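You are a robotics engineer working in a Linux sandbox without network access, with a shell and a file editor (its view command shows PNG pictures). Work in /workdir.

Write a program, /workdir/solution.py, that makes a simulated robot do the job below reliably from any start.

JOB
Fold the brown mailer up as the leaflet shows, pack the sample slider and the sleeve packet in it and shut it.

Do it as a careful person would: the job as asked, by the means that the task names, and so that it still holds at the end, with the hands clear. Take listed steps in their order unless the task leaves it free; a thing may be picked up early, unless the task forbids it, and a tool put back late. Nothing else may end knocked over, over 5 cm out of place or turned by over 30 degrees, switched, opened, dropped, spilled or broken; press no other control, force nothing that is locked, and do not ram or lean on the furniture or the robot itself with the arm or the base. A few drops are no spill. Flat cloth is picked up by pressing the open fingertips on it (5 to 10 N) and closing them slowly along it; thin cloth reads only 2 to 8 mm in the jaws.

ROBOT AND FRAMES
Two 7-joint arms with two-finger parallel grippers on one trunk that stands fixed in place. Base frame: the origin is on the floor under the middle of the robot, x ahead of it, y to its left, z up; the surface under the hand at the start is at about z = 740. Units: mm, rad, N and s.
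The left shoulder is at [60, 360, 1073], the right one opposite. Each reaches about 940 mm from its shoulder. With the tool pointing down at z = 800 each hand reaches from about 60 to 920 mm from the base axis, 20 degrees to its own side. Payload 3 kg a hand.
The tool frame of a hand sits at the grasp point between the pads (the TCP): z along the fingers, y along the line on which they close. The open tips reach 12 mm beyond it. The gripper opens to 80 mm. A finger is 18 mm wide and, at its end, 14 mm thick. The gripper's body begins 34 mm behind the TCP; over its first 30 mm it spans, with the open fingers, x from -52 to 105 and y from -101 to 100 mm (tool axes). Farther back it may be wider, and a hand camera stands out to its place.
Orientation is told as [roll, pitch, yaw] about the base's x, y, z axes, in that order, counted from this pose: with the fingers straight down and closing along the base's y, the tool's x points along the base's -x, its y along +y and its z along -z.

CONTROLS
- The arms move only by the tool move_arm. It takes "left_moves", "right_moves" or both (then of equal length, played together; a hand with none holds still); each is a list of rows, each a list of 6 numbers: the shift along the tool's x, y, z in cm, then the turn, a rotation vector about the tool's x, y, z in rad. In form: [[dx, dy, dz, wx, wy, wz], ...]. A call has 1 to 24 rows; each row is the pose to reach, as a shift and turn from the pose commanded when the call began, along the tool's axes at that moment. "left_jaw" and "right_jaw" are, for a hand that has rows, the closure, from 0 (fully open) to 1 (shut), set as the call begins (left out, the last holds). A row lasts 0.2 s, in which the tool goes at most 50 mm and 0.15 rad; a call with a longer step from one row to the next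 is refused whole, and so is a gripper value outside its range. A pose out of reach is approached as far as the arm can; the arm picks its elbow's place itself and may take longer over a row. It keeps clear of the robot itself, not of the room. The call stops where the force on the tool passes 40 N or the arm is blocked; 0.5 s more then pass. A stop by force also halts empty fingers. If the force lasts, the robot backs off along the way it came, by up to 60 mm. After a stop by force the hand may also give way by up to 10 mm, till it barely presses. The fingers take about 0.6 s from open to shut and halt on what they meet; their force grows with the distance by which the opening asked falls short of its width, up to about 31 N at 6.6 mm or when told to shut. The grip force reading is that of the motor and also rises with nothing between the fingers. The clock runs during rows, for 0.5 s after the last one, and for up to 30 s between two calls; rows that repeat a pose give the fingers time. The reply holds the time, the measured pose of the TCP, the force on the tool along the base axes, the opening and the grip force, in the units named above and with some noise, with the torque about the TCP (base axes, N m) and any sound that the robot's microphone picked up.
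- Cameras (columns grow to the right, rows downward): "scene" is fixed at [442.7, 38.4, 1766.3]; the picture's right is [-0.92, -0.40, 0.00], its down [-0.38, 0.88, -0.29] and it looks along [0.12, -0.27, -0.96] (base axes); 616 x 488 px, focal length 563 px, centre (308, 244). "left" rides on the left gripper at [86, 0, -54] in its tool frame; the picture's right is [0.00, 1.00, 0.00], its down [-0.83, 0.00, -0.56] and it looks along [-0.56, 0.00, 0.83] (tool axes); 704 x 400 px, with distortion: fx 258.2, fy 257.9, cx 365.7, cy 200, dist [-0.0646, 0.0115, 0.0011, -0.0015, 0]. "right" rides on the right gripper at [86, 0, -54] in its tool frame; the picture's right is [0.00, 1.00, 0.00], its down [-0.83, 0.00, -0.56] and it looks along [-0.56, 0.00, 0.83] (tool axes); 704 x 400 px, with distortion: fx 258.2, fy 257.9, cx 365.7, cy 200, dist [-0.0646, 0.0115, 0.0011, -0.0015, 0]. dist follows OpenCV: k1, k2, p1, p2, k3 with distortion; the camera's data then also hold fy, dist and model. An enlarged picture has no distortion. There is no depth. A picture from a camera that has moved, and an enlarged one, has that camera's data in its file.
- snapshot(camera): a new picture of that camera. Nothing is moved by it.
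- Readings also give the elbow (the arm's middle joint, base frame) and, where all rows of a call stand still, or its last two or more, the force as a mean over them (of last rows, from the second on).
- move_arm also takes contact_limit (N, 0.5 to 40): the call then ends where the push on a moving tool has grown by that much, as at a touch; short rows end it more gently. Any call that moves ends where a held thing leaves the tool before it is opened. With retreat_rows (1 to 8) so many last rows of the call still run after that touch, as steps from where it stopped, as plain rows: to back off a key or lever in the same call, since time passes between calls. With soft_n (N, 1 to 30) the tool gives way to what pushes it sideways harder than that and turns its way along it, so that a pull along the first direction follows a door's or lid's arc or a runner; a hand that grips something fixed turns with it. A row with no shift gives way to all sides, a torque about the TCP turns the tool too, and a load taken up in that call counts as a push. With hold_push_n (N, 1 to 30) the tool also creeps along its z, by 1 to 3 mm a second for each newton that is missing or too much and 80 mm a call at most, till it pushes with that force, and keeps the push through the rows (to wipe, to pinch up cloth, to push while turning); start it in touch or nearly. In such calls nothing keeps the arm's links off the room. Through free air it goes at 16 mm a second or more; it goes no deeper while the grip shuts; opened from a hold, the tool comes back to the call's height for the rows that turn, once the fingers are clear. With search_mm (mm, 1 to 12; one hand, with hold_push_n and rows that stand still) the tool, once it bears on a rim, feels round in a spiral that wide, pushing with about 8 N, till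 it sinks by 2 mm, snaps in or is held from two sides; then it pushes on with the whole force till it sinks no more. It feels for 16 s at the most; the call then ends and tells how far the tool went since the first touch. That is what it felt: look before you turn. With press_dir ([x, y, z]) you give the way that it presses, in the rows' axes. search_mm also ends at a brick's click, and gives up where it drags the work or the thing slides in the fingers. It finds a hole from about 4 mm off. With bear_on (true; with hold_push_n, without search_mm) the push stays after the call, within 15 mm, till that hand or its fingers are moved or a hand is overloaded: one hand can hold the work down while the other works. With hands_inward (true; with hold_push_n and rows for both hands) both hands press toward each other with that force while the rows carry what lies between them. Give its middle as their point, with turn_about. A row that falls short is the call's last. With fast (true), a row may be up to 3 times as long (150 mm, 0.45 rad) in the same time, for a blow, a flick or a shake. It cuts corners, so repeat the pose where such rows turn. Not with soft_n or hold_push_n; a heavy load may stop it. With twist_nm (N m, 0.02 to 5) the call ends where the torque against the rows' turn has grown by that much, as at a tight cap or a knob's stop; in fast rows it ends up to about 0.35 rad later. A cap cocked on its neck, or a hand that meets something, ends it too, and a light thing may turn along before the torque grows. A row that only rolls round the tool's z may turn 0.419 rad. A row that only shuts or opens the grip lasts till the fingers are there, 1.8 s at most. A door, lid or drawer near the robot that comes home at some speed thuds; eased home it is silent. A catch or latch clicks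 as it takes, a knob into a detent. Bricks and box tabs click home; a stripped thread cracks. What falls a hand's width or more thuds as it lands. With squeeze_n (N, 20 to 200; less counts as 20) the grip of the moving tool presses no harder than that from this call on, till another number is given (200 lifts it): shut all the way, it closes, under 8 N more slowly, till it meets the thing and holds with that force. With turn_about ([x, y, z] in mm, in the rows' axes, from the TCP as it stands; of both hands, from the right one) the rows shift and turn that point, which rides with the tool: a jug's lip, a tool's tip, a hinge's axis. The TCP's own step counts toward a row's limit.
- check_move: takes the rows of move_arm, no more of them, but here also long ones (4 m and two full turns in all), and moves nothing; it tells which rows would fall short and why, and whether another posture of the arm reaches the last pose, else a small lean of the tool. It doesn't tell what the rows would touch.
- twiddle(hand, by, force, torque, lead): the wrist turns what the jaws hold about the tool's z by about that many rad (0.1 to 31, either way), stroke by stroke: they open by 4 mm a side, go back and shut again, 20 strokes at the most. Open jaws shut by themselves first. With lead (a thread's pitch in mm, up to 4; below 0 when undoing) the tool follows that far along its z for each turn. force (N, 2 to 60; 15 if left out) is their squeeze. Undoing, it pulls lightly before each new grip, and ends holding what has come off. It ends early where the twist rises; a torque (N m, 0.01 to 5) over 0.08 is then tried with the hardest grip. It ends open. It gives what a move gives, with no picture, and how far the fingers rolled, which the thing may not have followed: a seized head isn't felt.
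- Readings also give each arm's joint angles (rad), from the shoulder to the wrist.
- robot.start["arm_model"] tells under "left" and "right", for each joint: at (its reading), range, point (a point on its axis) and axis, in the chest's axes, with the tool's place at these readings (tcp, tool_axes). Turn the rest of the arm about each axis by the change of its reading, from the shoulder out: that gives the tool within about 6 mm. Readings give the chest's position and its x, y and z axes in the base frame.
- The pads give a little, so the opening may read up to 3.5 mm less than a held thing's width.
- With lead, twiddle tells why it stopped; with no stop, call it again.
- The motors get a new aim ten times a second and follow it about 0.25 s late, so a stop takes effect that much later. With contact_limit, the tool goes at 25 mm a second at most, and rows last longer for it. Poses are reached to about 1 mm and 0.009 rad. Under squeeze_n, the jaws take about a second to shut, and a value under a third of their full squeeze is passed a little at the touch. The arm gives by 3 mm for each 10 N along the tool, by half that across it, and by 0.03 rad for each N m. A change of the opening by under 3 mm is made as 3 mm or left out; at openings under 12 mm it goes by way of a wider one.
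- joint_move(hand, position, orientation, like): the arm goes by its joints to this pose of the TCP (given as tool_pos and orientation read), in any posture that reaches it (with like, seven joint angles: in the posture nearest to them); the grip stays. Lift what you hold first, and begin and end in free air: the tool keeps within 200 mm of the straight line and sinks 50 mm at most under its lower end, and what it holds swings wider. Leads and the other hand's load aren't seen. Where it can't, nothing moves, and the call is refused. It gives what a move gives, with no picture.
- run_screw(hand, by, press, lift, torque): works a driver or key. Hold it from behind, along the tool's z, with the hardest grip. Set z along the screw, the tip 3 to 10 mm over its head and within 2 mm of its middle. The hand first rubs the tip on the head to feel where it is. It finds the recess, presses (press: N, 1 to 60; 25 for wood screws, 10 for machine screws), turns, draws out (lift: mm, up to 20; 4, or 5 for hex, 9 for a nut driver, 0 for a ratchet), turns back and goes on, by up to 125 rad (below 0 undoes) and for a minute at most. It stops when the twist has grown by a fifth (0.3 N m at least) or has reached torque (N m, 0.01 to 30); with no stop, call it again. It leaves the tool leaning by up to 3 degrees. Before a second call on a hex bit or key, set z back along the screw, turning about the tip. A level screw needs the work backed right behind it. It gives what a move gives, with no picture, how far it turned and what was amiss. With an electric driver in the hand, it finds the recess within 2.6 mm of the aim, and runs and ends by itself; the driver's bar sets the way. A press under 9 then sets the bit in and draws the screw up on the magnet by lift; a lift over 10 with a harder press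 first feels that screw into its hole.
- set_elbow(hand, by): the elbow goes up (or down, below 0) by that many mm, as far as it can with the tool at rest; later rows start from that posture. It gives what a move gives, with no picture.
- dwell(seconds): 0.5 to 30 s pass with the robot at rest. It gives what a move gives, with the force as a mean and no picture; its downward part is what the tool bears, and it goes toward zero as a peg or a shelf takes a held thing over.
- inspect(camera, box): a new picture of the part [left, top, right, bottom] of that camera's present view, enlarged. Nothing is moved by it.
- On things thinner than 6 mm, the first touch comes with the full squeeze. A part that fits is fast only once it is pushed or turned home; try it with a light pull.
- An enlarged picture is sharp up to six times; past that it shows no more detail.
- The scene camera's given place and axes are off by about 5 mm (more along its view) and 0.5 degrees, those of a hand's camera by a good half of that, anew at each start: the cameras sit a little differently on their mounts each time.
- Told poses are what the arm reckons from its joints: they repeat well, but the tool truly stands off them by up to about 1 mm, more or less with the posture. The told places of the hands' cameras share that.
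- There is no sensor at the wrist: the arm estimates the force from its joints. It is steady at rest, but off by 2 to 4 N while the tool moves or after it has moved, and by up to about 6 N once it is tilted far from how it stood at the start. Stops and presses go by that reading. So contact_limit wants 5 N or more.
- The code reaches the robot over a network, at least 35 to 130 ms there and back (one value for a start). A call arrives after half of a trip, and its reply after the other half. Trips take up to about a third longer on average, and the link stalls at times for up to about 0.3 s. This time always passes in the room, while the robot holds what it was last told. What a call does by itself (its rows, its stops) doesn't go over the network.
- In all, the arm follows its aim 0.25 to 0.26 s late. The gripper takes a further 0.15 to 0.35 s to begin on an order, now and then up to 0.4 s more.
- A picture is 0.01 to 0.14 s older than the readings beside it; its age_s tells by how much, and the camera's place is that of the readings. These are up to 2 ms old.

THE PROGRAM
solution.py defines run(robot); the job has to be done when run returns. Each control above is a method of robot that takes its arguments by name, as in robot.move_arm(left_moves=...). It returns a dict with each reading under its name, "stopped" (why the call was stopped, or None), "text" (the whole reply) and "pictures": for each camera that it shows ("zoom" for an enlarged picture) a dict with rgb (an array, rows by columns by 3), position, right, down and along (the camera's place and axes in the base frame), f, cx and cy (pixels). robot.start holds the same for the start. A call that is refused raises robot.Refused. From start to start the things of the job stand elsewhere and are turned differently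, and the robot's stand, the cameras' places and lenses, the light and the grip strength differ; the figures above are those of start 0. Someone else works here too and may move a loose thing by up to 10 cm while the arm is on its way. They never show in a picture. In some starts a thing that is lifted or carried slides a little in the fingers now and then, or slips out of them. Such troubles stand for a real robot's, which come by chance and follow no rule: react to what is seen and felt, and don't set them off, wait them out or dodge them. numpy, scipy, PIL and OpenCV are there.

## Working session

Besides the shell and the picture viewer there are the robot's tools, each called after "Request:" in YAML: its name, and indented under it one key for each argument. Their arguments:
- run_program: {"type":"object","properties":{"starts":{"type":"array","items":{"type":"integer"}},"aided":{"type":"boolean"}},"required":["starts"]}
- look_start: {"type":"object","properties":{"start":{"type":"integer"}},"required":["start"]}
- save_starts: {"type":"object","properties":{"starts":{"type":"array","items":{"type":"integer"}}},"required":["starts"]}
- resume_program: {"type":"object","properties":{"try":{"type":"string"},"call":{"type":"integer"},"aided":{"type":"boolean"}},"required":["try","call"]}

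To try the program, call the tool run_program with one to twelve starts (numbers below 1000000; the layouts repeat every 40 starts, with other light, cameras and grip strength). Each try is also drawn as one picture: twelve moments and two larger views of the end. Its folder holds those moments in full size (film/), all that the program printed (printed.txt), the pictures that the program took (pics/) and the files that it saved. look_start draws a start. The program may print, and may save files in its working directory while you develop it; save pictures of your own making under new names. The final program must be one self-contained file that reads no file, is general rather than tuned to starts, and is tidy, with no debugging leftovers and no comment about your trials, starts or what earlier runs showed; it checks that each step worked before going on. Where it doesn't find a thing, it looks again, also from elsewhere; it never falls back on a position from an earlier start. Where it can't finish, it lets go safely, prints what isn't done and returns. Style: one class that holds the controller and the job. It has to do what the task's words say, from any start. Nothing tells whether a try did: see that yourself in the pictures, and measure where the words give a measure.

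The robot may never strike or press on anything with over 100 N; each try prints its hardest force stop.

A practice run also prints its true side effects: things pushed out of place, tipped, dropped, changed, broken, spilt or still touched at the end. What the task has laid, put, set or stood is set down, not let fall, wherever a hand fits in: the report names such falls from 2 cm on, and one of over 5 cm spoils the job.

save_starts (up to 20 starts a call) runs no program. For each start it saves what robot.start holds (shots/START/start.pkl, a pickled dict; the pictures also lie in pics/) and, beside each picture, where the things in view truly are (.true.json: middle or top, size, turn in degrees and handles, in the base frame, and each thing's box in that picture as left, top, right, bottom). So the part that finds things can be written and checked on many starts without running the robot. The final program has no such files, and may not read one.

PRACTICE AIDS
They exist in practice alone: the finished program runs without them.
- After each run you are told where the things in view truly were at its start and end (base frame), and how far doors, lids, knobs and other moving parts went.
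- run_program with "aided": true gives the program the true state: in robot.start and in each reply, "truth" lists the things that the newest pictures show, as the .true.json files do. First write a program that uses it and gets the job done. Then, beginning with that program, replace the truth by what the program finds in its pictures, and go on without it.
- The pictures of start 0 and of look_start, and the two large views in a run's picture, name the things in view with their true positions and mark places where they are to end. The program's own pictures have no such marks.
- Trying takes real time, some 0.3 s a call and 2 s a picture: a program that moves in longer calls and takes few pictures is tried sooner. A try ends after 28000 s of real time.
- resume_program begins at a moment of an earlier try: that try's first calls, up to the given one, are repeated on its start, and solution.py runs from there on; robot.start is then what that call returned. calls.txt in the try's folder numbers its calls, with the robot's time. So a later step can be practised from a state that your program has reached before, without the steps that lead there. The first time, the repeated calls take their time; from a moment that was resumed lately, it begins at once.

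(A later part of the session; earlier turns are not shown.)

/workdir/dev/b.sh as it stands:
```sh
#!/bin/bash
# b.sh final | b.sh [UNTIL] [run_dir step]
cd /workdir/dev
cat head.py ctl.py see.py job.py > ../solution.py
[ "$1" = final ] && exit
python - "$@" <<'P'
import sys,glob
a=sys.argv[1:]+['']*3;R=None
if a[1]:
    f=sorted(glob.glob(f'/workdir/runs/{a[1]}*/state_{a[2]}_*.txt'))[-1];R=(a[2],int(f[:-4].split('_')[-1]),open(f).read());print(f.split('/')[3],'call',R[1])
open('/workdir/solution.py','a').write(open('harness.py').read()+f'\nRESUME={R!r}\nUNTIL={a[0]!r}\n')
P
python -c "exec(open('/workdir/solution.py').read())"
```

```bash
cd /workdir; cat dev/job.py | head -420
```

```text
    def aim_camera(self, eye, target):
        """The hand's pose that puts its camera at eye with target in the clear part of the picture."""
        dx, dy, dz = target - eye
        tilt = np.degrees(np.arctan2(np.hypot(dx, dy), -dz))
        return reaching(eye, rot("z", np.degrees(np.arctan2(dy, dx))) @ facing(0, 22 - tilt), CAMERA)

    def overview(self, shift=(0, 0, 0)):
        """Both cameras' pictures of the whole table."""
        poses = {s: [shifted(self.aim[s], 0, 0, max(TABLE + 180 - self.aim[s][0][2], 0)),
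                     shifted((vec(420, -220 * s, TABLE + 500), facing(0, 6)), *shift)] for s in HAND}
        self.play(poses, 80)
        return [self.view(s) for s in HAND]

    def survey(self, *names):
        """Find things that lie flat anywhere on the table, from further places if need be."""
        missing = list(names)
        for shift in ((0, 0, 0), (110, 70, -70), (60, -110, -120), (-40, 0, 40)):
            views = self.overview(shift)
            if self.edge is None:
                self.read_table(views)
            for thing in list(missing):
                state = self.spot(views[0], thing) or self.spot(views[1], thing)
                if state:
                    self.things[thing] = self.fit(views, thing, state, LOOSE)[0]
                    missing.remove(thing)
            if not missing:
                return views
        raise Setback("cannot see the " + " or the ".join(missing))

    def calibrate(self):
        """Learn how the cameras sit on their mounts from views of the flat blank from several sides."""
        for _ in range(3):
            self.survey("mailer")
            middle = self.to_base(RIGHT, (vec(0, 60, 0), np.eye(3)))[0]
            views = []
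            for s in HAND:
                self.play({-s: [(vec(400, 400 * s, TABLE + 410), facing(0))]})
                for yaw, height, back in ((0, 380, 80), (70 * s, 330, 120), (-50 * s, 300, 26)):
                    eye = middle + rot("z", yaw) @ vec(-back, 0, height)
                    self.play({s: [self.aim_camera(eye, middle)]}, hold=2)
                    views.append(self.view(s))
            self.play({LEFT: [(vec(400, 400, TABLE + 410), facing(0))]})
            state, _ = self.fit(views, "mailer", self.box, LOOSE, calibrate=True, reaches=(10, 6, 4, 3, 3))
            if all(self.fit([view], "mailer", state, dict(x=0.1), reaches=(3,))[1] > 0.7 for view in views):
                return
            self.mount = {s: np.zeros(6) for s in HAND}
        raise Setback("the pictures of the blank do not agree")

    def inspect(self, **folds):
        """Look at the mailer with the free hands and bring its pose and folds up to date.
        folds: what has changed since the last look, as name=(expected angle, spread)."""
        origin = self.frame()[0]
        views = []
        for s in HAND:
            if s != self.holder:
                eye = vec(max(origin[0], 430) - 120, origin[1] - 270 * s, TABLE + 370)
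                self.withdraw(s)
                self.swing_arm(s, self.aim_camera(eye, origin + [0, 0, 50]))
                self.jaws(s, 80)
                views.append(self.view(s))
        spread = dict({name: 2 for name in LOOKS["mailer"][0] if name != "floor"}, **LOOSE)
        guess = dict(self.box)
        for name, (angle, width) in folds.items():
            guess[name.replace("_", " ")], spread[name.replace("_", " ")] = angle, width
        state, share = self.fit(views, "mailer", guess, spread, reaches=(14, 10, 6, 4, 3))
        self.things["mailer"] = state
        return views, share

    # The slider and the packet

    def pick_up(self, thing):
        """Take an item across its width, by its upper half, and lift it a little. Returns the hand."""
        for _ in range(5):
            s = RIGHT if self.things[thing]["y"] < 0 else LEFT
            self.play({s: [self.over(thing, 200), self.over(thing, 110)]}, 80, hold=1)
            state = self.spot(self.view(s), thing)
            if not state:
                self.survey(thing)
                continue
            known, self.things[thing] = self.things[thing], state
            if distance(state, known) > 15:
                continue
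            self.play({s: [self.over(thing, 110), self.over(thing, 38)]})
            if self.play({s: [self.over(thing, 20)]}, step=4, may_stop=True, contact_limit=10):
                self.jaws(s, 0, hold=4)
                self.play({s: [self.over(thing, 30)]}, step=5, may_stop=True)
                if self.carries(s):
                    return s
            self.jaws(s, 80, hold=2)
            self.play({s: [shifted(self.aim[s], 0, 0, 90)]})
        raise Setback(f"cannot pick up the {thing}")

    def over(self, thing, height):
        state = self.things[thing]
        return vec(state["x"], state["y"], TABLE + height), rot("z", wrap(state["yaw"], 180)) @ facing(0, -5)

    def carries(self, s):
        return 38 < self.gap(s) < 48

    def keep_out(self, xs, ys, course):
        """The parts of the table that the blank and the hands will sweep."""
        mask = np.zeros((len(xs), len(ys)), np.uint8)

        def cover(points):
            cells = (np.asarray(points)[:, 1::-1] - [ys[0], xs[0]]) / (xs[1] - xs[0])
            cv2.fillPoly(mask, [np.round(cells).astype(np.int32)], 1)

        for state in course + [dict(x=x, y=0, yaw=-90) for x in (self.goal(), max(self.goal() - 108, 424))]:
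            for panel, axes, shift in zip(LOOKS["mailer"][0].values(), *self.placed("mailer", state)):
                cover(np.c_[panel[3], np.zeros(len(panel[3]))] @ axes.T + shift)
        goal = vec(max(self.goal(), 424), 0)
        cover(goal + rectangle(-32, 32, -345, 345))
        cover(goal + rectangle(-110, 170, -215, 215))
        return ndimage.distance_transform_edt(mask == 0) * (xs[1] - xs[0]) < 22

    def clear_away(self, thing, views, course):
        """Move an item to the nearest bare place if it lies in the way. Returns whether it did."""
        xs, ys = np.arange(self.edge - 60, self.edge + 480, 4), np.arange(-700, 700, 4)
        state = self.things[thing]
        offsets = np.stack(np.meshgrid(*[np.arange(-60, 61, 4)] * 2, [0], indexing="ij"), -1)[:, :, 0]
        footprint = (np.abs(offsets @ rot("z", state["yaw"]))[..., :2] <= LOOKS[thing][0]["body"][3][2]).all(-1)
        away = np.hypot(xs[:, None] - state["x"], ys - state["y"])
        swept = ndimage.binary_dilation(self.keep_out(xs, ys, course), footprint)
        if not swept.flat[away.argmin()]:
            return False
        view = views[int(state["y"] > 0)]
        rgb = self.from_above(view, view["rgb"], xs, ys) * self.balance[view["hand"]]
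        grey = rgb.mean(2) / np.median(rgb[20:100, 70:-70].mean(2))
        bare = (np.abs(np.log(grey + 0.01)) < 0.45) & (np.ptp(rgb, axis=2) < 0.2 * rgb.max(2)) | (away < 70)
        bare[xs < self.edge + 5] = False
        taken = swept | ndimage.binary_dilation(~ndimage.median_filter(bare, 3), footprint)
        cost = np.where(ndimage.binary_dilation(taken, iterations=5) | (xs[:, None] > self.edge + 300), np.inf, away)
        if np.isinf(cost.min()):
            raise Setback(f"there is no room to put the {thing} aside")
        row, column = np.unravel_index(cost.argmin(), cost.shape)
        s = self.pick_up(thing)
        self.things[thing].update(x=xs[row], y=ys[column])
        if self.play({s: [self.over(thing, 30)]}, step=20, may_stop=True):
            self.play({s: [self.over(thing, 19.5)]}, step=2.5, may_stop=True, contact_limit=8)
        self.jaws(s, 80, hold=2)
        return True

    def pack(self, thing):
        half = ITEMS[thing]
        s = self.pick_up(thing)
        axes = facing(FORWARD, 0, 5)
        x = 34 * half * s
        self.stroke(s, [(vec(250, -12, 30), axes), (vec(190, -12, 30), axes), (vec(190, -12, 96), axes),
                        (vec(x, -12, 96), axes), (vec(x, 2, 96), axes), (vec(x, 2, 48), axes)], step=20)
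        self.stroke(s, [(vec(x, 2, 35.5), axes)], step=3, may_stop=True, contact_limit=10)
        self.jaws(s, 52, hold=3)
        self.stroke(s, [(vec(x, 2, 90), axes), (vec(x, -14, 110), axes), (vec(250, -14, 140), axes)], step=20)

    # Bringing the blank to the table's edge

    def goal(self):
        """Where the floor's middle lies when the front wall overhangs with room for the hand under it."""
        return np.clip(380, self.edge + 76, self.edge + 94)

    def course(self, turn, pull, count):
        """States of the blank as it turns about its centre of mass, which goes to pull short of its goal."""
        def lever(yaw):
            return 62 * vec(*cos_sin(yaw + 90))

        start = vec(self.box["x"], self.box["y"]) + lever(self.box["yaw"])
        travel = vec(self.goal() + 62 - pull, 0) - start
        states = []
        for t in np.linspace(0, 1, count + 1):
            yaw = self.box["yaw"] + turn * t
            x, y = start + travel * min(t * (2 if abs(turn) > 40 else 1), 1) - lever(yaw)
            states.append(dict(x=x, y=y, yaw=yaw))
        return states

    @staticmethod
    def notch(state, corner, clearance):
        """Where a shut hand stands in the notch between an ear and a side of the blank."""
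        c, n = cos_sin(state["yaw"])
        axes = np.array([[c, -n], [n, c]])
        return vec(state["x"], state["y"]) + axes @ (corner * (vec(139.7, 55.5) + clearance + TIP[:2] @ np.abs(axes)))

    def plan_slide(self):
        """The notch for the right hand, the turn and the pull that bring the blank furthest in one go."""
        def slack(state, corner):
            right, left = self.notch(state, corner, 1), self.notch(state, -corner, 1)
            stretch = max(np.linalg.norm(left - SHOULDER), np.linalg.norm(right * [1, -1] - SHOULDER))
            return min(REACH - stretch, min(left[0], right[0]) - 240, (left - right)[1] - 70)

        wanted, plans = wrap(-90 - self.box["yaw"]), []
        for corner in (vec(1, 1), vec(1, -1), vec(-1, 1), vec(-1, -1)):
            for pull in (0, 28, 55):
                for turn in np.linspace(wanted, 0, int(abs(wanted) / 4) + 2):
                    room = min(slack(state, corner) for state in self.course(turn, pull, 12))
                    if room > 0:
                        plans.append((abs(wanted - turn) + pull / 4 - room / 1000, corner, turn, pull))
                        break
        if not plans:
            raise Setback("the blank lies out of reach")
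        return min(plans, key=lambda plan: plan[0])[1:]

    def herd(self, corner, turn, pull):
        """Slide and turn the blank with a fingertip in each of two opposite notches of its outline."""
        def tips(states, clearance, heights):
            return {s: [(vec(*self.notch(state, corner * s, clearance), TABLE + TIP[2] + heights[s]), facing(0))
                        for state in states] for s in HAND}

        def skim(states, clearance, **how):
            done = self.play(tips(states, clearance, heights), may_stop=True, **how)
            for s in HAND:
                heights[s] += 0.8 * (TABLE + TIP[2] + 1.3 - self.pose(s)[0][2])
            return done

        self.play({s: [(vec(self.box["x"], self.box["y"] - 250 * s, TABLE + 180), facing(0))] for s in HAND})
        self.play(tips([self.box], 12, dict.fromkeys(HAND, 110)), may_stop=True)
        state, share = self.fit([self.view(s) for s in HAND], "mailer", self.box, LOOSE)
        if share < 0.6 or distance(state, self.box) > 6:
            return
        self.things["mailer"] = state
        legs = int((np.radians(abs(turn)) * 200 + distance(state, self.course(turn, pull, 1)[1])) / 40) + 1
        course = self.course(turn, pull, 4 * legs)
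        heights = dict.fromkeys(HAND, 1.3)
        if (self.play(tips([state], 12, dict.fromkeys(HAND, 10)), 0, may_stop=True)
                and skim([state], 12) and skim([state], 12) and skim([state], 1, step=4)
                and all(skim(course[first:first + 4], 1) for first in range(1, len(course), 4))):
            self.play(tips(course[-1:], 5, dict.fromkeys(HAND, 13)), may_stop=True)
        self.play({s: [shifted(self.aim[s], 0, 0, 100)] for s in HAND}, may_stop=True)

    def lay_out(self):
        """Lay the blank with its lid away from the robot and its front wall over the table's edge."""
        for _ in range(14):
            views = self.survey("mailer", *ITEMS)
            plan = self.plan_slide()
            if any(self.clear_away(thing, views, self.course(*plan[1:], 40)) for thing in ITEMS):
                continue
            if abs(wrap(self.box["yaw"] + 90)) < 2.5 and abs(self.box["x"] - self.goal() - 1) < 5 and abs(self.box["y"]) < 12:
                return
            self.herd(*plan)
        raise Setback("cannot bring the blank to the table's edge")

    # Folding

    @staticmethod
    def on_front(x, depth, wall=90, lean=0, floor=0, slack=0):
        """A grip on the front wall, depth from its crease, while the floor is tipped up about the back crease."""
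        (cf, sf), (cw, sw) = cos_sin(floor), cos_sin(wall)
        place = vec(x, 54 - (108 - slack) * cf - depth * cw, CARD / 2 + (108 - slack) * sf + depth * sw)
        return place, facing(OUTWARD, lean, 90 - wall)

    def raise_walls(self):
        """Lift the front wall where it overhangs, then tip the floor over by it to break the back crease."""
        def under(angle, radius=62.3):
            (c, n), late = cos_sin(angle), np.clip(angle / 33 - 1, 0, 1)
            point = 70, -54 - radius * c - 1.5 * n, 1.5 + radius * n - 1.5 * c
            return reaching(point, facing(OUTWARD, 20 * late - 15, 30 * (1 - late)), (0, 40, -3))

        def tipped(angles, slack=0):
            return [self.on_front(70, 50, max(90, a - 8), 5, a, slack * min(a / 15, 1)) for a in angles]

        self.inspect()
        pin, prop = facing(OUTWARD, 28, 0.4), facing(OUTWARD, 30)
        self.approach(LEFT, (vec(35, 58, 80), pin))
        self.approach(RIGHT, shifted(under(0, 73), 0, 0, 70), WRIST_ROLLED)
        self.press(LEFT, (35, 58), pin, 22, 80)
        self.stroke(RIGHT, [under(0, 73), under(-8, 73), under(-8)], step=20)
        grip = tipped([0])[0]
        self.stroke(RIGHT, [under(angle) for angle in range(0, 67, 6)] + [shifted(grip, 0, 13, 8.5)], step=8)
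        self.jaws(RIGHT, 16)
        self.stroke(RIGHT, [shifted(grip, 0, 11, 0), grip], step=8)
        self.pinch(RIGHT, "front wall")
        self.holder = RIGHT
        self.stroke(LEFT, [(vec(35, 58, 35), pin)])
        home = max(self.box["x"], 424)
        self.slide(np.clip(424, self.box["x"] - 108, self.box["x"]))
        self.stroke(LEFT, [(vec(60, 200, 45), prop)], 20)
        self.press(LEFT, (60, 200), prop, 15, 0)
        self.stroke(RIGHT, tipped(range(8, 113, 8), 1))
        self.stroke(LEFT, [(vec(60, 200, 22), prop), (vec(70, 222, 30), prop), (vec(250, 222, 110), prop)])
        self.stroke(RIGHT, tipped(range(118, 143, 6), 1))
        self.wait(9)
        self.stroke(RIGHT, tipped(range(140, -1, -10)))
        self.slide(home)
        self.bear(RIGHT)
        self.inspect(front=(90, 2), back=(69, 6))

    def slide(self, x):
        """Push or pull the held box along the table."""
        self.play({self.holder: [shifted(self.aim[self.holder], x - self.box["x"], 0, 0)]}, step=15)
        self.box["x"] = x

    def fold_ears(self, s):
        """Sweep one side's two ears inward with a fingertip and hold each until its crease has set."""
        def front(x, y, z=32):
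            return reaching((x, y, z), facing(FORWARD), (0, 46.5, 8))

        def behind(x, y, z=28):
            return reaching((x, y, z), facing(OUTWARD, 38), (0, -21.5, 8))

        def back(x, y, z=33):
            return reaching((x, y, z), facing(FORWARD, 0, 22), (0, 46.5, 8))

        self.approach(s, front(165, -80, 100))
        self.stroke(s, [front(*p) for p in ((165, -80), (126, -75), (124, -50), (114, -33), (98, -24), (78, -20),
                                            (60, -21), (50, -26))], step=10)
        self.wait(3)
        self.stroke(s, [front(*p) for p in ((60, -21), (78, -20), (98, -22), (125, -22), (190, -22, 90))], step=15)
        self.stroke(s, [behind(190, 88, 90)], 30)
        self.stroke(s, [behind(*p) for p in ((170, 88), (126, 88), (126, 60), (120, 40), (111, 20), (140, 30),
                                             (180, 40))], step=12)
        self.stroke(s, [behind(200, 30, 80), back(175, 30, 70)], 80)
        self.stroke(s, [back(*p) for p in ((158, 30), (155, 60), (138, 58), (124, 40), (106, 24), (92, 20), (78, 22),
                                           (62, 30), (52, 38))], step=10)
        self.wait(3)
        self.stroke(s, [back(*p) for p in ((62, 30), (78, 22), (102, 18), (125, 18), (190, 20, 90))], step=15)
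        self.inspect(**{HAND[s] + "_front_ear": (75, 15), HAND[s] + "_back_ear": (75, 15)})

    def tilt_front(self, angle):
        """Turn the held front wall inward about its crease."""
        start, count = self.here(self.holder), int(np.ceil(abs(angle) / 4))
        self.stroke(self.holder, [turned(start, "x", -angle * (i + 1) / count, (0, -54, 0)) for i in range(count)])

    def hand_over(self, grip):
        """The free hand takes the front wall and the other lets go."""
        s = -self.holder
        self.approach(s, shifted(grip, 15, 0, 80))
        self.jaws(s, 16)
        self.stroke(s, [shifted(grip, 0, 0, 55), grip], step=15)
        self.pinch(s, "front wall")
        self.holder, old = s, self.here(-s)
        self.jaws(-s, 16)
        self.stroke(-s, [shifted(old, 0, 0, 60), shifted(old, 150, 0, 110)])
        self.bear(s)

    @staticmethod
    def lower_tip(x, z, lean, opening):
        """A hand that closes across a side wall, with the end of its outer finger at x and z."""
        return reaching((x, 0, z), facing(FORWARD, lean), (0, -opening / 2, TIP[2]))

    def raise_side(self, s):
        """Tip the box to get a fingertip under a side, and fold the outer wall up."""
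        def tip(x, z):
            return self.lower_tip(x, z, 40, 80)

        def arc(angle, radius=110):
            c, n = cos_sin(angle)
            return tip(93.3 + radius * c + 2 * n, 1.5 + radius * n - 2 * c)

        grip = self.to_box(-s, self.pose(-s))[0], self.here(-s)[1]
        self.approach(s, tip(260, 80))
        self.stroke(-s, [turned(grip, "y", angle, (93.3, 0, 0)) for angle in (0, 2, 4, 6, 8)])
        self.stroke(s, [tip(250, 16), tip(205, 16)], step=15)
        self.stroke(-s, [turned(grip, "y", angle, (93.3, 0, 0)) for angle in (6, 4, 2, 0)])
        self.bear(-s, 12)
        self.stroke(s, [arc(angle) for angle in (20, 35, 50, 65, 80, 95)], step=15)
        self.wait(2)
        self.stroke(s, [arc(75), arc(55, 112), tip(185, 130), tip(240, 130)], step=20)
        self.inspect(**{HAND[s] + "_outer": (46, 8)})

    def square_up(self, s):
        """Pull the back wall upright by a lid wing and lean the holding hand in, so that its palm keeps
        the back ear down."""
        def hook(x, y, z=135):
            return reaching((x, y, z), facing(INWARD, 72), (0, 40, 8))

        reach = 47
        for _ in range(4):
            self.approach(s, hook(190, 130))
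            self.stroke(s, [hook(112, 130), hook(112, reach)], step=12)
            self.tilt_front(7.5)
            self.bear(-s, 14)
            self.stroke(s, [hook(112, 153), hook(112, 115), hook(190, 115)], step=12)
            self.inspect(back=(88, 8), lid=(-1, 2), front=(91.5, 1))
            if 85.5 < self.box["back"] < 90:
                return
            reach += np.clip(2 * (self.box["back"] - 88), -5, 5)
            self.tilt_front(-7.5)
        raise Setback("the back wall does not stay upright")

    def roll_side(self, s):
        """Roll the inner wall over the ears and press its tabs into the floor."""
        tip = self.lower_tip
        self.approach(s, tip(240, 130, 55, 42))
        self.jaws(s, 42)
        clicks = self.clicks
        self.stroke(s, [tip(240, 50, 55, 42)])
        self.stroke(s, [tip(*p, 42) for p in ((190, 41, 55), (96, 41, 55), (95.5, 40, 40), (95.5, 40, 12),
                                              (95.5, 36, 0), (95.5, 23, 0))], step=10, turn=4.6)
        for opening in (32, 22, 12):
            self.stroke(s, [tip(95.5, 23, 0, opening)], opening, hold=3)
        self.stroke(s, [tip(95, 23, 0, 9.8)], 0, hold=4)
        for opening in (8.5, 7.5, 9.5):
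            self.jaws(s, 15)
            self.jaws(s, opening, hold=4)
            self.stroke(s, [tip(95, 14, 0, 9.8)], step=1.3)
            self.stroke(s, [tip(95, 23, 0, 9.8)], step=4)
            if self.clicks >= clicks + 2:
                break
        self.jaws(s, 24)
        self.stroke(s, [tip(95, 100, 0, 9.8), tip(200, 130, 0, 9.8)])
        if self.clicks < clicks + 2:
            raise Setback(f"the {HAND[s]} wall's tabs did not click home")
        self.box.update({HAND[s] + " " + name: angle for name, angle in (
            ("outer", 90), ("top", 81), ("inner", 99), ("front ear", 90), ("back ear", 90))}, front=90, back=89)

    def take_front(self, s):
        """Grip the finished box by its front wall, coming in ahead of the lid's wings."""
        grip = self.on_front(30, 50)
        self.approach(s, (vec(170, -112, 95), grip[1]))
        self.stroke(s, [shifted(grip, 0, -58, 41), shifted(grip, 0, -22, 38), shifted(grip, 0, -22, 0), grip], step=20)
        self.pinch(s, "front wall")
        self.holder = s
        self.bear(s)

    def let_go(self):
        s, self.holder = self.holder, None
        grip = self.here(s)
        self.jaws(s, 80, hold=3)
        self.stroke(s, [shifted(grip, 0, -22, 4), shifted(grip, 0, -22, 42), shifted(grip, 0, -58, 48)], step=20)
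        self.withdraw(s)

    def fold_wing(self, s):
```

```bash
cd /workdir; sed -n 420,600p dev/job.py; cat dev/harness.py; cat dev/d.sh dev/x.sh; ls runs | tail -8
```

```text
    def fold_wing(self, s):
        """Sweep a wing forward and in, then pinch it flat against the lid so that it stays square."""
        def finger(x, y, opening=48):
            return reaching((x, y, 124), facing(INWARD, 80), (0, -opening / 2, TIP[2]))

        self.take_front(-s)
        self.approach(s, finger(190, 105))
        self.jaws(s, 48)
        self.stroke(s, [finger(*p) for p in ((120, 100), (118, 50), (104, 32), (84, 24), (64, 23), (50, 32),
                                             (47, 36))], step=10)
        self.stroke(s, [finger(47, 43, 17)], 17, hold=3)
        self.wait(2.5)
        self.stroke(s, [finger(47, 36)], 48, hold=2)
        self.stroke(s, [finger(64, 23), finger(100, 23), finger(190, 23)], step=15)
        self.withdraw(s)

    def turn_box(self):
        """Turn the held box so that its back faces the other hand."""
        s = self.holder
        self.bear(s, 3)
        start, origin = self.aim[s], self.frame()[0]
        shift = vec(max(490 - origin[0], 0), -origin[1], 0)
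        self.play({s: [shifted(turned(start, "z", 90 * s * t, origin), *shift * t) for t in np.arange(1, 16) / 15]})
        self.box.update(x=origin[0] + shift[0], y=0, yaw=wrap(self.box["yaw"] + 90 * s))

    @staticmethod
    def along_tuck(lid, tuck, distance, off=0):
        """A point that far along the tuck from its crease, and off its middle plane to the outside."""
        (cl, sl), (c, n) = cos_sin(lid), cos_sin(lid + tuck)
        return vec(0, 54 - 104.5 * sl - distance * n + off * c, 64.5 + 104.5 * cl + distance * c + off * n)

    def fold_tuck(self, s):
        def grip(lid, tuck, distance=52):
            return self.along_tuck(lid, tuck, distance), facing(INWARD, 0, lid + tuck)

        self.approach(s, grip(0, 0, 110))
        self.stroke(s, [grip(0, 0)], step=15)
        self.pinch(s, "tuck")
        self.stroke(s, [grip(-min(6, angle / 5), angle) for angle in range(7, 92, 7)])
        self.wait(9)
        self.stroke(s, [grip(-4, angle) for angle in range(85, 50, -8)])
        self.jaws(s, 48)
        self.stroke(s, [grip(-4, 53, 110)], step=15)

    def back_up(self, s):
        """Set two fingertips against the back wall, so that the box cannot slide away."""
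        axes = rot("z", 90) @ facing(INWARD, 74)
        self.approach(s, (vec(0, 120, 90), axes), ELBOW_OUT)
        self.stroke(s, [(vec(0, 95, 52), axes), (vec(0, 68.3, 52), axes)], step=8)

    def close_lid(self, s):
        """Lower the lid with one fingertip curling the tuck in behind the front wall and the other on top."""
        opening = 32

        def straddle(lid, tuck, pitch=12):
            axes = facing(INWARD, 0, pitch)
            c, n = cos_sin(min(lid + tuck - pitch, 90))
            lid_normal = vec(0, *cos_sin(lid))
            root = self.along_tuck(lid, tuck, 0, CARD / 2)
            along = self.along_tuck(lid, tuck, 1, CARD / 2) - root
            deepest = (CARD / 2 - (root + opening * axes[:, 1] - [0, 54, 64.5]) @ lid_normal) / (along @ lid_normal)
            point = self.along_tuck(lid, tuck, min(38 - TIP[1] * n, deepest), CARD / 2 + TIP[1] * c)
            return reaching(point, axes, (0, -opening / 2, TIP[2]))

        def on_lid(lid, y, pitch=0):
            c, n = cos_sin(lid)
            point = 0, y, 64.5 + ((54 - y) * c + CARD / 2) / n
            return reaching(point, facing(INWARD, 0, pitch), (0, opening / 2, TIP[2]))

        self.stroke(s, [shifted(straddle(0, 53), 0, -10, 45)], opening)
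        self.stroke(s, [shifted(straddle(0, 53), 0, -6, 8)])
        self.stroke(s, [straddle(*p) for p in ((0, 53), (5, 59), (12, 70), (20, 82), (28, 93), (36, 103), (44, 112),
                                               (52, 119, 14), (58, 119, 18), (64, 114, 20), (70, 108, 20))], step=5)
        for point in ((72, -16, 12), (76, -22, 4), (82, -25), (87, -25), (92, -25)):
            self.stroke(s, [on_lid(*point)], step=3)
        self.wait(8)
        self.stroke(s, [shifted(self.here(s), 0, 0, 8), shifted(self.here(s), 0, 0, 70)], step=10)
        self.stroke(-s, [shifted(self.here(-s), 0, 40, 0), shifted(self.here(-s), 0, 70, 100)])

    # The job

    def prepare(self):
        for s in HAND:
            self.swing_arm(s, (vec(420, -220 * s, TABLE + 500), facing(0, 6)))
        self.calibrate()

    def left_ears(self):
        self.fold_ears(LEFT)
        self.tilt_front(-5)
        self.box["front"] = 85
        self.hand_over(self.on_front(75, 29, 85, 5))
        self.inspect()

    def right_ears(self):
        self.fold_ears(RIGHT)

    def right_side(self):
        self.raise_side(RIGHT)
        self.square_up(RIGHT)
        self.roll_side(RIGHT)
        self.tilt_front(-3)
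        self.inspect()

    def left_side(self):
        self.hand_over(self.on_front(70, 50, 90, 5))
        self.inspect()
        self.raise_side(LEFT)
        self.roll_side(LEFT)
        self.let_go()

    def pack_items(self):
        for thing in ITEMS:
            self.inspect()
            self.pack(thing)

    def wings(self):
        self.inspect()
        self.fold_wing(LEFT)
        self.let_go()
        self.inspect(left_wing=(91, 6))
        self.fold_wing(RIGHT)
        self.turn_box()
        self.let_go()
        self.inspect(right_wing=(91, 6))

    def shut(self):
        self.back_up(RIGHT)
        self.fold_tuck(LEFT)
        self.close_lid(LEFT)
        self.inspect(lid=(90, 5), tuck=(90, 2))

    def steps(self):
        return [self.prepare, self.lay_out, self.raise_walls, self.left_ears, self.right_ears, self.right_side,
                self.left_side, self.pack_items, self.wings, self.shut]

    def run(self):
        for step in self.steps():
            step()


def run(robot):
    Packer(robot).run()


# ---- development harness
import pickle, traceback, base64, zlib
SHORT=lambda k:k.replace('brown mailer ','').replace('wall top','top').replace(' wall','').replace(' flap','').replace('lid wing','wing').replace('brown ','').replace('sample ','').replace('sleeve ','')
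ABBR=lambda k:k.replace('right ','R').replace('left ','L').replace('front ear','fe').replace('back ear','be')
class Counting:
    def __init__(s,r,n): s.r=r;s.n=n;s.start=r.start;s.Refused=r.Refused
    def __getattr__(s,k):
        def f(**a):
            out=getattr(s.r,k)(**a);s.n+=1;return out
        return f
class Dev(Packer):
    def __init__(s,robot,n=0):
        s.T={};s.seen={};s.saved=[];super().__init__(Counting(robot,n));s.keep(dict(robot.start,text=''))
    def log(s,*a): open('dev.txt','a').write('#%d t%.0f '%(s.robot.n,s.readings['time'])+' '.join(map(str,a))+'\n')
    def keep(s,r):
        super().keep(r)
        for t in r.get('truth') or []: s.T[SHORT(t['name'])]=dict(t,at=s.readings['time'])
        if 'left_elbow' in r: open('log.txt','a').write(json.dumps(dict({k:r[k] for k in r if k.startswith(('left_','right_','time'))},n=s.robot.n,truth={SHORT(t['name']):t.get('now',t.get('centre',[])+[t.get('yaw')]) for t in r.get('truth') or []}))+'\n')
        for l in r['text'].split('\n'):
            if l.startswith(('stopped','heard')) or 'short by' in l: s.log('  !',l[:170])
        return r
    def true(s,tag):
        A={k:v['now'] for k,v in s.T.items() if 'now' in v and abs(v['now']-s.seen.get(k,0))>1.5};s.seen.update(A)
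        e=''
        if 'mailer' in s.T and 'mailer' in s.things:
            t=s.T['mailer'];d=s.frame()[1].T@(vec(*t['centre'])-s.frame()[0]);e='true-est(%.1f %.1f z%.0f %.1f)'%(*d,wrap(t['yaw']-s.box['yaw']))
        s.log(tag,e,' '.join('%s=%.0f'%(ABBR(k),v) for k,v in A.items()),*['%s%s'%(k[0].upper(),np.round(np.r_[s.frame()[1].T@(vec(*s.T[k]['centre'])-vec(*s.T['mailer']['centre'])),wrap(s.T[k]['yaw']-s.T['mailer']['yaw'],180)]).astype(int).tolist()) for k in ITEMS if k in s.T and tag.startswith(('pack','clear','close'))])
    def view(s,h):
        v=super().view(h);s.saved.append(dict(view={k:x for k,x in v.items() if k!='rgb'},n=s.robot.n,truth=dict(s.T),state=dict(s.things.get('mailer',{})),mount=dict(s.mount),balance=dict(s.balance),edge=s.edge,holder=s.holder));pickle.dump(s.saved,open('views.pkl','wb'));return v
    def inspect(s,*a,**k):
        r=super().inspect(*a,**k)
        s.log('    look',' '.join('%s=%.0f(%s)'%(ABBR(n),v,'%.0f'%s.T[n]['now'] if n in s.T else '?') for n,v in s.box.items() if n not in LOOSE and (n.replace(' ','_') in k or (n in s.T and abs(v-s.T[n]['now'])>4))),'share %.2f'%r[1]);return r
    def dump(s,name):
        open('state_%s_%d.txt'%(name,s.robot.n),'w').write(base64.b64encode(zlib.compress(pickle.dumps({k:v for k,v in vars(s).items() if k not in('robot','readings','saved','T')}))).decode())
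import json
def _wrap(name):
    f=getattr(Dev,name)
    def g(s,*a,**k):
        r=f(s,*a,**k);s.true(name+' '+' '.join(str(x) for x in a if isinstance(x,(int,str))));return r
    g.__name__=name;setattr(Dev,name,g)
for _n in 'calibrate survey herd pick_up pack inspect pinch raise_walls hand_over square_up raise_side roll_side take_front let_go fold_wing turn_box back_up fold_tuck close_lid'.split():
    if hasattr(Dev,_n): _wrap(_n)
def run(robot):
    c=Dev(robot,RESUME[1] if RESUME else 0);steps=c.steps()
    if RESUME:
        vars(c).update(pickle.loads(zlib.decompress(base64.b64decode(RESUME[2]))));steps=steps[[f.__name__ for f in steps].index(RESUME[0]):]
    try:
        for f in steps:
            c.dump(f.__name__);c.log('==',f.__name__,'edge',c.edge);f()
            if f.__name__==UNTIL: break
        print('OK')
    except Exception as e:
        tb=traceback.extract_tb(e.__traceback__);m='FAILED %r at %s'%(e,' > '.join('%s:%d'%(t.name,t.lineno) for t in tb if t.name not in('g','run','f')));c.true(m);print(m)
#!/bin/bash
# d.sh [run prefix] : dev.txt of the newest run(s)
cd /workdir/runs; n=${1:-$(ls | tail -1 | cut -c1-3)}
for d in ${n}*; do echo "=== $d"; grep -v "^#[0-9]* t[0-9]* \(inspect  true-est([^)]*) $\)" $d/dev.txt | cut -c1-230 | tail -${2:-60}; done
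#!/bin/bash
# x.sh run step call file : run the experiment in file (def exp(c)) with the state saved before step, resumed at call
cd /workdir/dev; ./b.sh "" $1 $2 >/dev/null
cat $4 >> ../solution.py
cat >> ../solution.py <<P

def run(robot):
    c=Dev(robot,$3);vars(c).update(pickle.loads(zlib.decompress(base64.b64decode(RESUME[2]))));c.aim={s:c.pose(s) for s in HAND}
    try: exp(c)
    except Exception as e:
        tb=traceback.extract_tb(e.__traceback__);c.true('FAILED %r at %s'%(e,' > '.join('%s:%d'%(t.name,t.lineno) for t in tb if t.name not in('g','run','f'))))
P
058_start6
059_start6
060_start6
061_start6
062_start16
062_start24
062_start29
063_start24
```

Request:
run_program:
  starts: [24,16]
  aided: true

```text
start 24: the program ran to its end; ended at 447 s after 225 calls; force stops 1, the hardest at 44 N; side effects: sample box front is still touched; picture: runs/064_start24/film.png
truly, at the start (base frame, mm): brown mailer middle [459.0, -36.0, 741.0], turned -96.0 degrees; sample slider middle [354.0, 345.0, 749.0], turned 176.0 degrees; brown mailer inside top [463.0, -37.0, 743.0], turned -96.0 degrees; sleeve packet middle [625.0, -344.0, 749.0], turned 163.0 degrees; brown mailer left inner wall middle [480.0, 157.0, 741.0], turned to 0.0 degrees (shut 90.0, open 0.0); brown mailer left wall top middle [476.0, 123.0, 741.0], turned to 0.0 degrees (shut 90.0, open 0.0); brown mailer right back ear middle [531.0, -158.0, 741.0], turned to 0.0 degrees (shut 90.0, open 0.0); brown mailer left outer wall middle [473.0, 88.0, 741.0], turned to -0.0 degrees (shut 90.0, open 0.0); brown mailer left back ear middle [555.0, 68.0, 741.0], turned to 0.0 degrees (shut 90.0, open 0.0); brown mailer right lid wing middle [617.0, -159.0, 741.0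], turned to 0.0 degrees (shut 90.0, open 0.0); brown mailer right wall top middle [442.0, -195.0, 741.0], turned to 0.0 degrees (shut 90.0, open 0.0); brown mailer right outer wall middle [446.0, -161.0, 741.0], turned to -0.0 degrees (shut 90.0, open 0.0); brown mailer right inner wall middle [439.0, -229.0, 741.0], turned to 0.0 degrees (shut 90.0, open 0.0); brown mailer left lid wing middle [639.0, 50.0, 741.0], turned to 0.0 degrees (shut 90.0, open 0.0); brown mailer left front ear middle [388.0, 86.0, 741.0], turned to -0.0 degrees (shut 90.0, open 0.0); brown mailer back wall middle [544.0, -45.0, 741.0], turned to -0.0 degrees (shut 90.0, open 0.0)
truly, at the end (base frame, mm): brown mailer middle [426.0, -12.0, 742.0], turned -90.0 degrees; brown mailer inside top [430.0, -12.0, 743.0], turned -90.0 degrees; sleeve packet middle [625.0, -344.0, 749.0], turned 163.0 degrees; brown mailer right inner wall middle [426.0, -98.0, 775.0], turned to 100.1 degrees (shut 90.0, open 0.0); brown mailer right wall top middle [426.0, -102.0, 805.0], turned to 79.1 degrees (shut 90.0, open 0.0); brown mailer right outer wall middle [426.0, -105.0, 773.0], turned to 89.6 degrees (shut 90.0, open 0.0); brown mailer left wall top middle [427.0, 148.0, 743.0], turned to 26.7 degrees (shut 90.0, open 0.0); brown mailer left inner wall middle [427.0, 178.0, 759.0], turned to 0.5 degrees (shut 90.0, open 0.0); brown mailer left outer wall middle [427.0, 113.0, 742.0], turned to 0.1 degrees (shut 90.0, open 0.0); brown mailer left back ear middle [458.0, 79.0, 772.0], turned to 88.9 degrees (shut 90.0, open 0.0); brown mailer front wall middle [372.0, -11.0, 773.0], turned to 89.8 degrees (shut 90.0, open 0.0); brown mailer left front ear middle [373.0, 102.0, 772.0], turned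 to 0.3 degrees (shut 90.0, open 0.0); brown mailer left lid wing middle [486.0, 93.0, 857.0], turned to -0.3 degrees (shut 90.0, open 0.0); brown mailer back wall middle [481.0, -12.0, 773.0], turned to 88.1 degrees (shut 90.0, open 0.0); brown mailer right lid wing middle [485.0, -117.0, 857.0], turned to -1.2 degrees (shut 90.0, open 0.0); brown mailer lid middle [485.0, -12.0, 857.0], turned to -0.9 degrees (shut 90.0, open 0.0)
truly, parts that move: brown mailer left inner wall turns from 90 (shut) to 0 (open) degrees: 0 at the start, -0.3 to 9.7 on the way, 0.5 at the end; brown mailer left wall top turns from 90 (shut) to 0 (open) degrees: 0 at the start, 0 to 26.7 on the way, 26.7 at the end; brown mailer right back ear turns from 90 (shut) to 0 (open) degrees: 0 at the start, -0.4 to 158.5 on the way, 89.5 at the end; brown mailer left outer wall turns from 90 (shut) to 0 (open) degrees: -0 at the start, -2 to 2.8 on the way, 0.1 at the end; brown mailer left back ear turns from 90 (shut) to 0 (open) degrees: 0 at the start, 0 to 161.1 on the way, 88.9 at the end; brown mailer right lid wing turns from 90 (shut) to 0 (open) degrees: 0 at the start, -1.3 to 2.7 on the way, -1.2 at the end; brown mailer right wall top turns from 90 (shut) to 0 (open) degrees: 0 at the start, 0 to 80.3 on the way, 79.1 at the end; brown mailer right outer wall turns from 90 (shut) to 0 (open) degrees: -0 at the start, -2.3 to 90 on the way, 89.6 at the end
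FAILED Setback('stopped in row 15 (left hand): the force on the tool passed its limit at 44 N (the readings are from after the stop); the commanded pose is now the measured one') at left_side:1010 > roll_side:868 > stroke:232 > play:195

start 16: the program ran to its end; ended at 805 s after 400 calls; force stops 0; side effects: none; picture: runs/064_start16/film.png
truly, at the start (base frame, mm): brown mailer middle [677.0, 22.0, 741.0], turned 56.0 degrees; sample slider middle [838.0, 354.0, 749.0], turned -69.0 degrees; brown mailer inside top [674.0, 24.0, 743.0], turned 56.0 degrees; sleeve packet middle [606.0, -300.0, 749.0], turned -42.0 degrees; brown mailer left inner wall middle [569.0, -139.0, 741.0], turned to 0.0 degrees (shut 90.0, open 0.0); brown mailer left wall top middle [588.0, -111.0, 741.0], turned to 0.0 degrees (shut 90.0, open 0.0); brown mailer left front ear middle [684.0, -119.0, 741.0], turned to -0.0 degrees (shut 90.0, open 0.0); brown mailer right lid wing middle [595.0, 204.0, 741.0], turned to 0.0 degrees (shut 90.0, open 0.0); brown mailer left outer wall middle [608.0, -82.0, 741.0], turned to -0.0 degrees (shut 90.0, open 0.0); brown mailer right back ear middle [671.0, 163.0, 741.0], turned to 0.0 degrees (shut 90.0, open 0.0); brown mailer left back ear middle [544.0, -26.0, 741.0], turned to 0.0 degrees (shut 90.0, open 0.0); brown mailer right inner wall middle [785.0, 183.0, 741.0], turned to 0.0 degrees (shut 90.0, open 0.0); brown mailer right wall top middle [766.0, 155.0, 741.0], turned to 0.0 degrees (shut 90.0, open 0.0); brown mailer lid middle [536.0, 116.0, 741.0], turned to -0.0 degrees (shut 90.0, open 0.0); brown mailer front wall middle [748.0, -25.0, 741.0], turned to 0.0 degrees (shut 90.0, open 0.0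); brown mailer tuck flap middle [470.0, 161.0, 741.0], turned to -0.0 degrees (shut 90.0, open 0.0)
truly, at the end (base frame, mm): brown mailer right wall top middle [494.0, 5.0, 805.0], turned to 81.1 degrees (shut 90.0, open 0.0); brown mailer lid middle [584.0, 4.0, 803.0], turned to 91.3 degrees (shut 90.0, open 0.0); brown mailer front wall middle [584.0, 59.0, 773.0], turned to 89.5 degrees (shut 90.0, open 0.0); brown mailer tuck flap middle [584.0, 56.0, 773.0], turned to 88.3 degrees (shut 90.0, open 0.0); brown mailer back wall middle [584.0, -49.0, 773.0], turned to 90.7 degrees (shut 90.0, open 0.0); brown mailer right lid wing middle [502.0, 3.0, 779.0], turned to 91.4 degrees (shut 90.0, open 0.0); brown mailer right inner wall middle [497.0, 5.0, 775.0], turned to 98.1 degrees (shut 90.0, open 0.0); brown mailer right outer wall middle [490.0, 5.0, 773.0], turned to 89.6 degrees (shut 90.0, open 0.0); brown mailer left wall top middle [674.0, 4.0, 805.0], turned to 81.8 degrees (shut 90.0, open 0.0); brown mailer left inner wall middle [670.0, 4.0, 775.0], turned to 97.5 degrees (shut 90.0, open 0.0); brown mailer left outer wall middle [677.0, 4.0, 773.0], turned to 89.6 degrees (shut 90.0, open 0.0)
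truly, parts that move: brown mailer left inner wall turns from 90 (shut) to 0 (open) degrees: 0 at the start, 0 to 104.5 on the way, 97.5 at the end; brown mailer left wall top turns from 90 (shut) to 0 (open) degrees: 0 at the start, 0 to 98.8 on the way, 81.8 at the end; brown mailer left front ear turns from 90 (shut) to 0 (open) degrees: -0 at the start, -0 to 158.9 on the way, 89.5 at the end; brown mailer right lid wing turns from 90 (shut) to 0 (open) degrees: 0 at the start, -1.3 to 160.4 on the way, 91.4 at the end; brown mailer left outer wall turns from 90 (shut) to 0 (open) degrees: -0 at the start, -1.6 to 90.5 on the way, 89.6 at the end; brown mailer right back ear turns from 90 (shut) to 0 (open) degrees: 0 at the start, 0 to 161.8 on the way, 89.5 at the end; brown mailer left back ear turns from 90 (shut) to 0 (open) degrees: 0 at the start, -0.1 to 159.9 on the way, 89.5 at the end; brown mailer right inner wall turns from 90 (shut) to 0 (open) degrees: 0 at the start, 0 to 110.2 on the way, 98.1 at the end
OK
```

```bash
cd /workdir; dev/d.sh 064_start24 60; ls runs/063_start24
```

```text
=== 064_start24
#0 t0 == prepare edge None
#5 t5 survey mailer true-est(-1.8 -0.5 z1 0.3) 
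#20 t35 calibrate  true-est(-1.8 -0.5 z1 0.3) 
#20 t35 == lay_out edge 290.0
#23 t39 survey mailer slider packet true-est(-0.7 0.8 z1 0.2) 
#29 t51 pick_up slider true-est(-0.7 0.8 z1 0.2) 
#35 t59 survey mailer slider packet true-est(-1.3 0.4 z1 0.2) 
#48 t79 herd 0 true-est(-27.7 -78.2 z2 7.2) 
#51 t82 survey mailer slider packet true-est(-0.8 0.6 z2 0.4) 
#51 t82 == raise_walls edge 290.0
#59 t96     look  share 0.99
#73 t125 pinch 1 front wall true-est(-1.3 2.5 z2 0.3) front=88
#91 t165     look front=90(90) back=68(68) share 0.73
#91 t165 inspect  true-est(-0.0 0.8 z1 0.6) back=68 front=90
#91 t165 raise_walls  true-est(-0.0 0.8 z1 0.6) 
#91 t165 == left_ears edge 290.0
#109 t220     look Lfe=75(0) Lbe=81(92) share 0.71
#109 t220 inspect  true-est(-0.1 0.8 z2 0.7) Lbe=92 back=71
#116 t232 pinch -1 front wall true-est(-0.1 0.8 z1 0.7) front=84
#119 t236 hand_over  true-est(-0.1 0.8 z1 -0.3) 
#123 t242     look Lfe=75(0) Lbe=81(92) share 0.74
#123 t242 == right_ears edge 290.0
#141 t298     look Rfe=73(91) Rbe=81(91) Lfe=75(0) Lbe=81(92) share 0.75
#141 t298 inspect  true-est(-0.9 1.6 z2 -0.4) Rbe=91 Rfe=91
#141 t298 == right_side edge 290.0
#155 t322     look Rfe=73(91) Rbe=81(91) Router=46(46) Lfe=75(0) Lbe=81(92) share 0.77
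#155 t322 inspect  true-est(-1.2 2.2 z2 -0.5) Router=46
#155 t322 raise_side 1 true-est(-1.2 2.2 z2 -0.5) 
#165 t344     look front=92(91) back=88(88) lid=-2(-1) Rfe=73(91) Rbe=81(91) Lfe=75(0) Lbe=81(91) share 0.75
#165 t344 inspect  true-est(-0.7 1.9 z2 -0.7) back=88 front=91
#165 t344 square_up 1 true-est(-0.7 1.9 z2 -0.7) 
#175 t365   ! stopped in row 4 (right hand): the held thing left the tool; the commanded pose is now the measured one
#184 t379   ! heard: click, click
#187 t383 roll_side 1 true-est(0.3 1.9 z2 -0.7) Lbe=89 Rtop=79 Router=90 Rinner=100
#192 t389     look Lfe=75(0) Lbe=81(89) share 0.72
#192 t389 inspect  true-est(-0.6 2.0 z2 0.2) front=90
#192 t389 == left_side edge 290.0
#198 t401 pinch 1 front wall true-est(-0.6 2.0 z2 -0.8) 
#201 t405 hand_over  true-est(-0.6 2.0 z1 0.2) 
#205 t410     look Lfe=75(0) Lbe=81(89) share 0.71
#219 t435     look Lfe=75(0) Lbe=81(89) Louter=12(3) Ltop=2(26) share 0.70
#219 t435 inspect  true-est(-1.1 0.5 z2 0.1) Ltop=26 Louter=3
#219 t435 raise_side -1 true-est(-1.1 0.5 z2 0.1) 
#225 t447   ! stopped in row 15 (left hand): the force on the tool passed its limit at 44 N (the readings are from after the stop); the commanded pose is now the measured one
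#225 t447 FAILED Setback('stopped in row 15 (left hand): the force on the tool passed its limit at 44 N (the readings are from after the stop); the commanded pose is now the measured one') at left_side:1010 > roll_side:868 > strok
calls.txt
dev.txt
film
film.png
log.txt
printed.txt
solution.py
```

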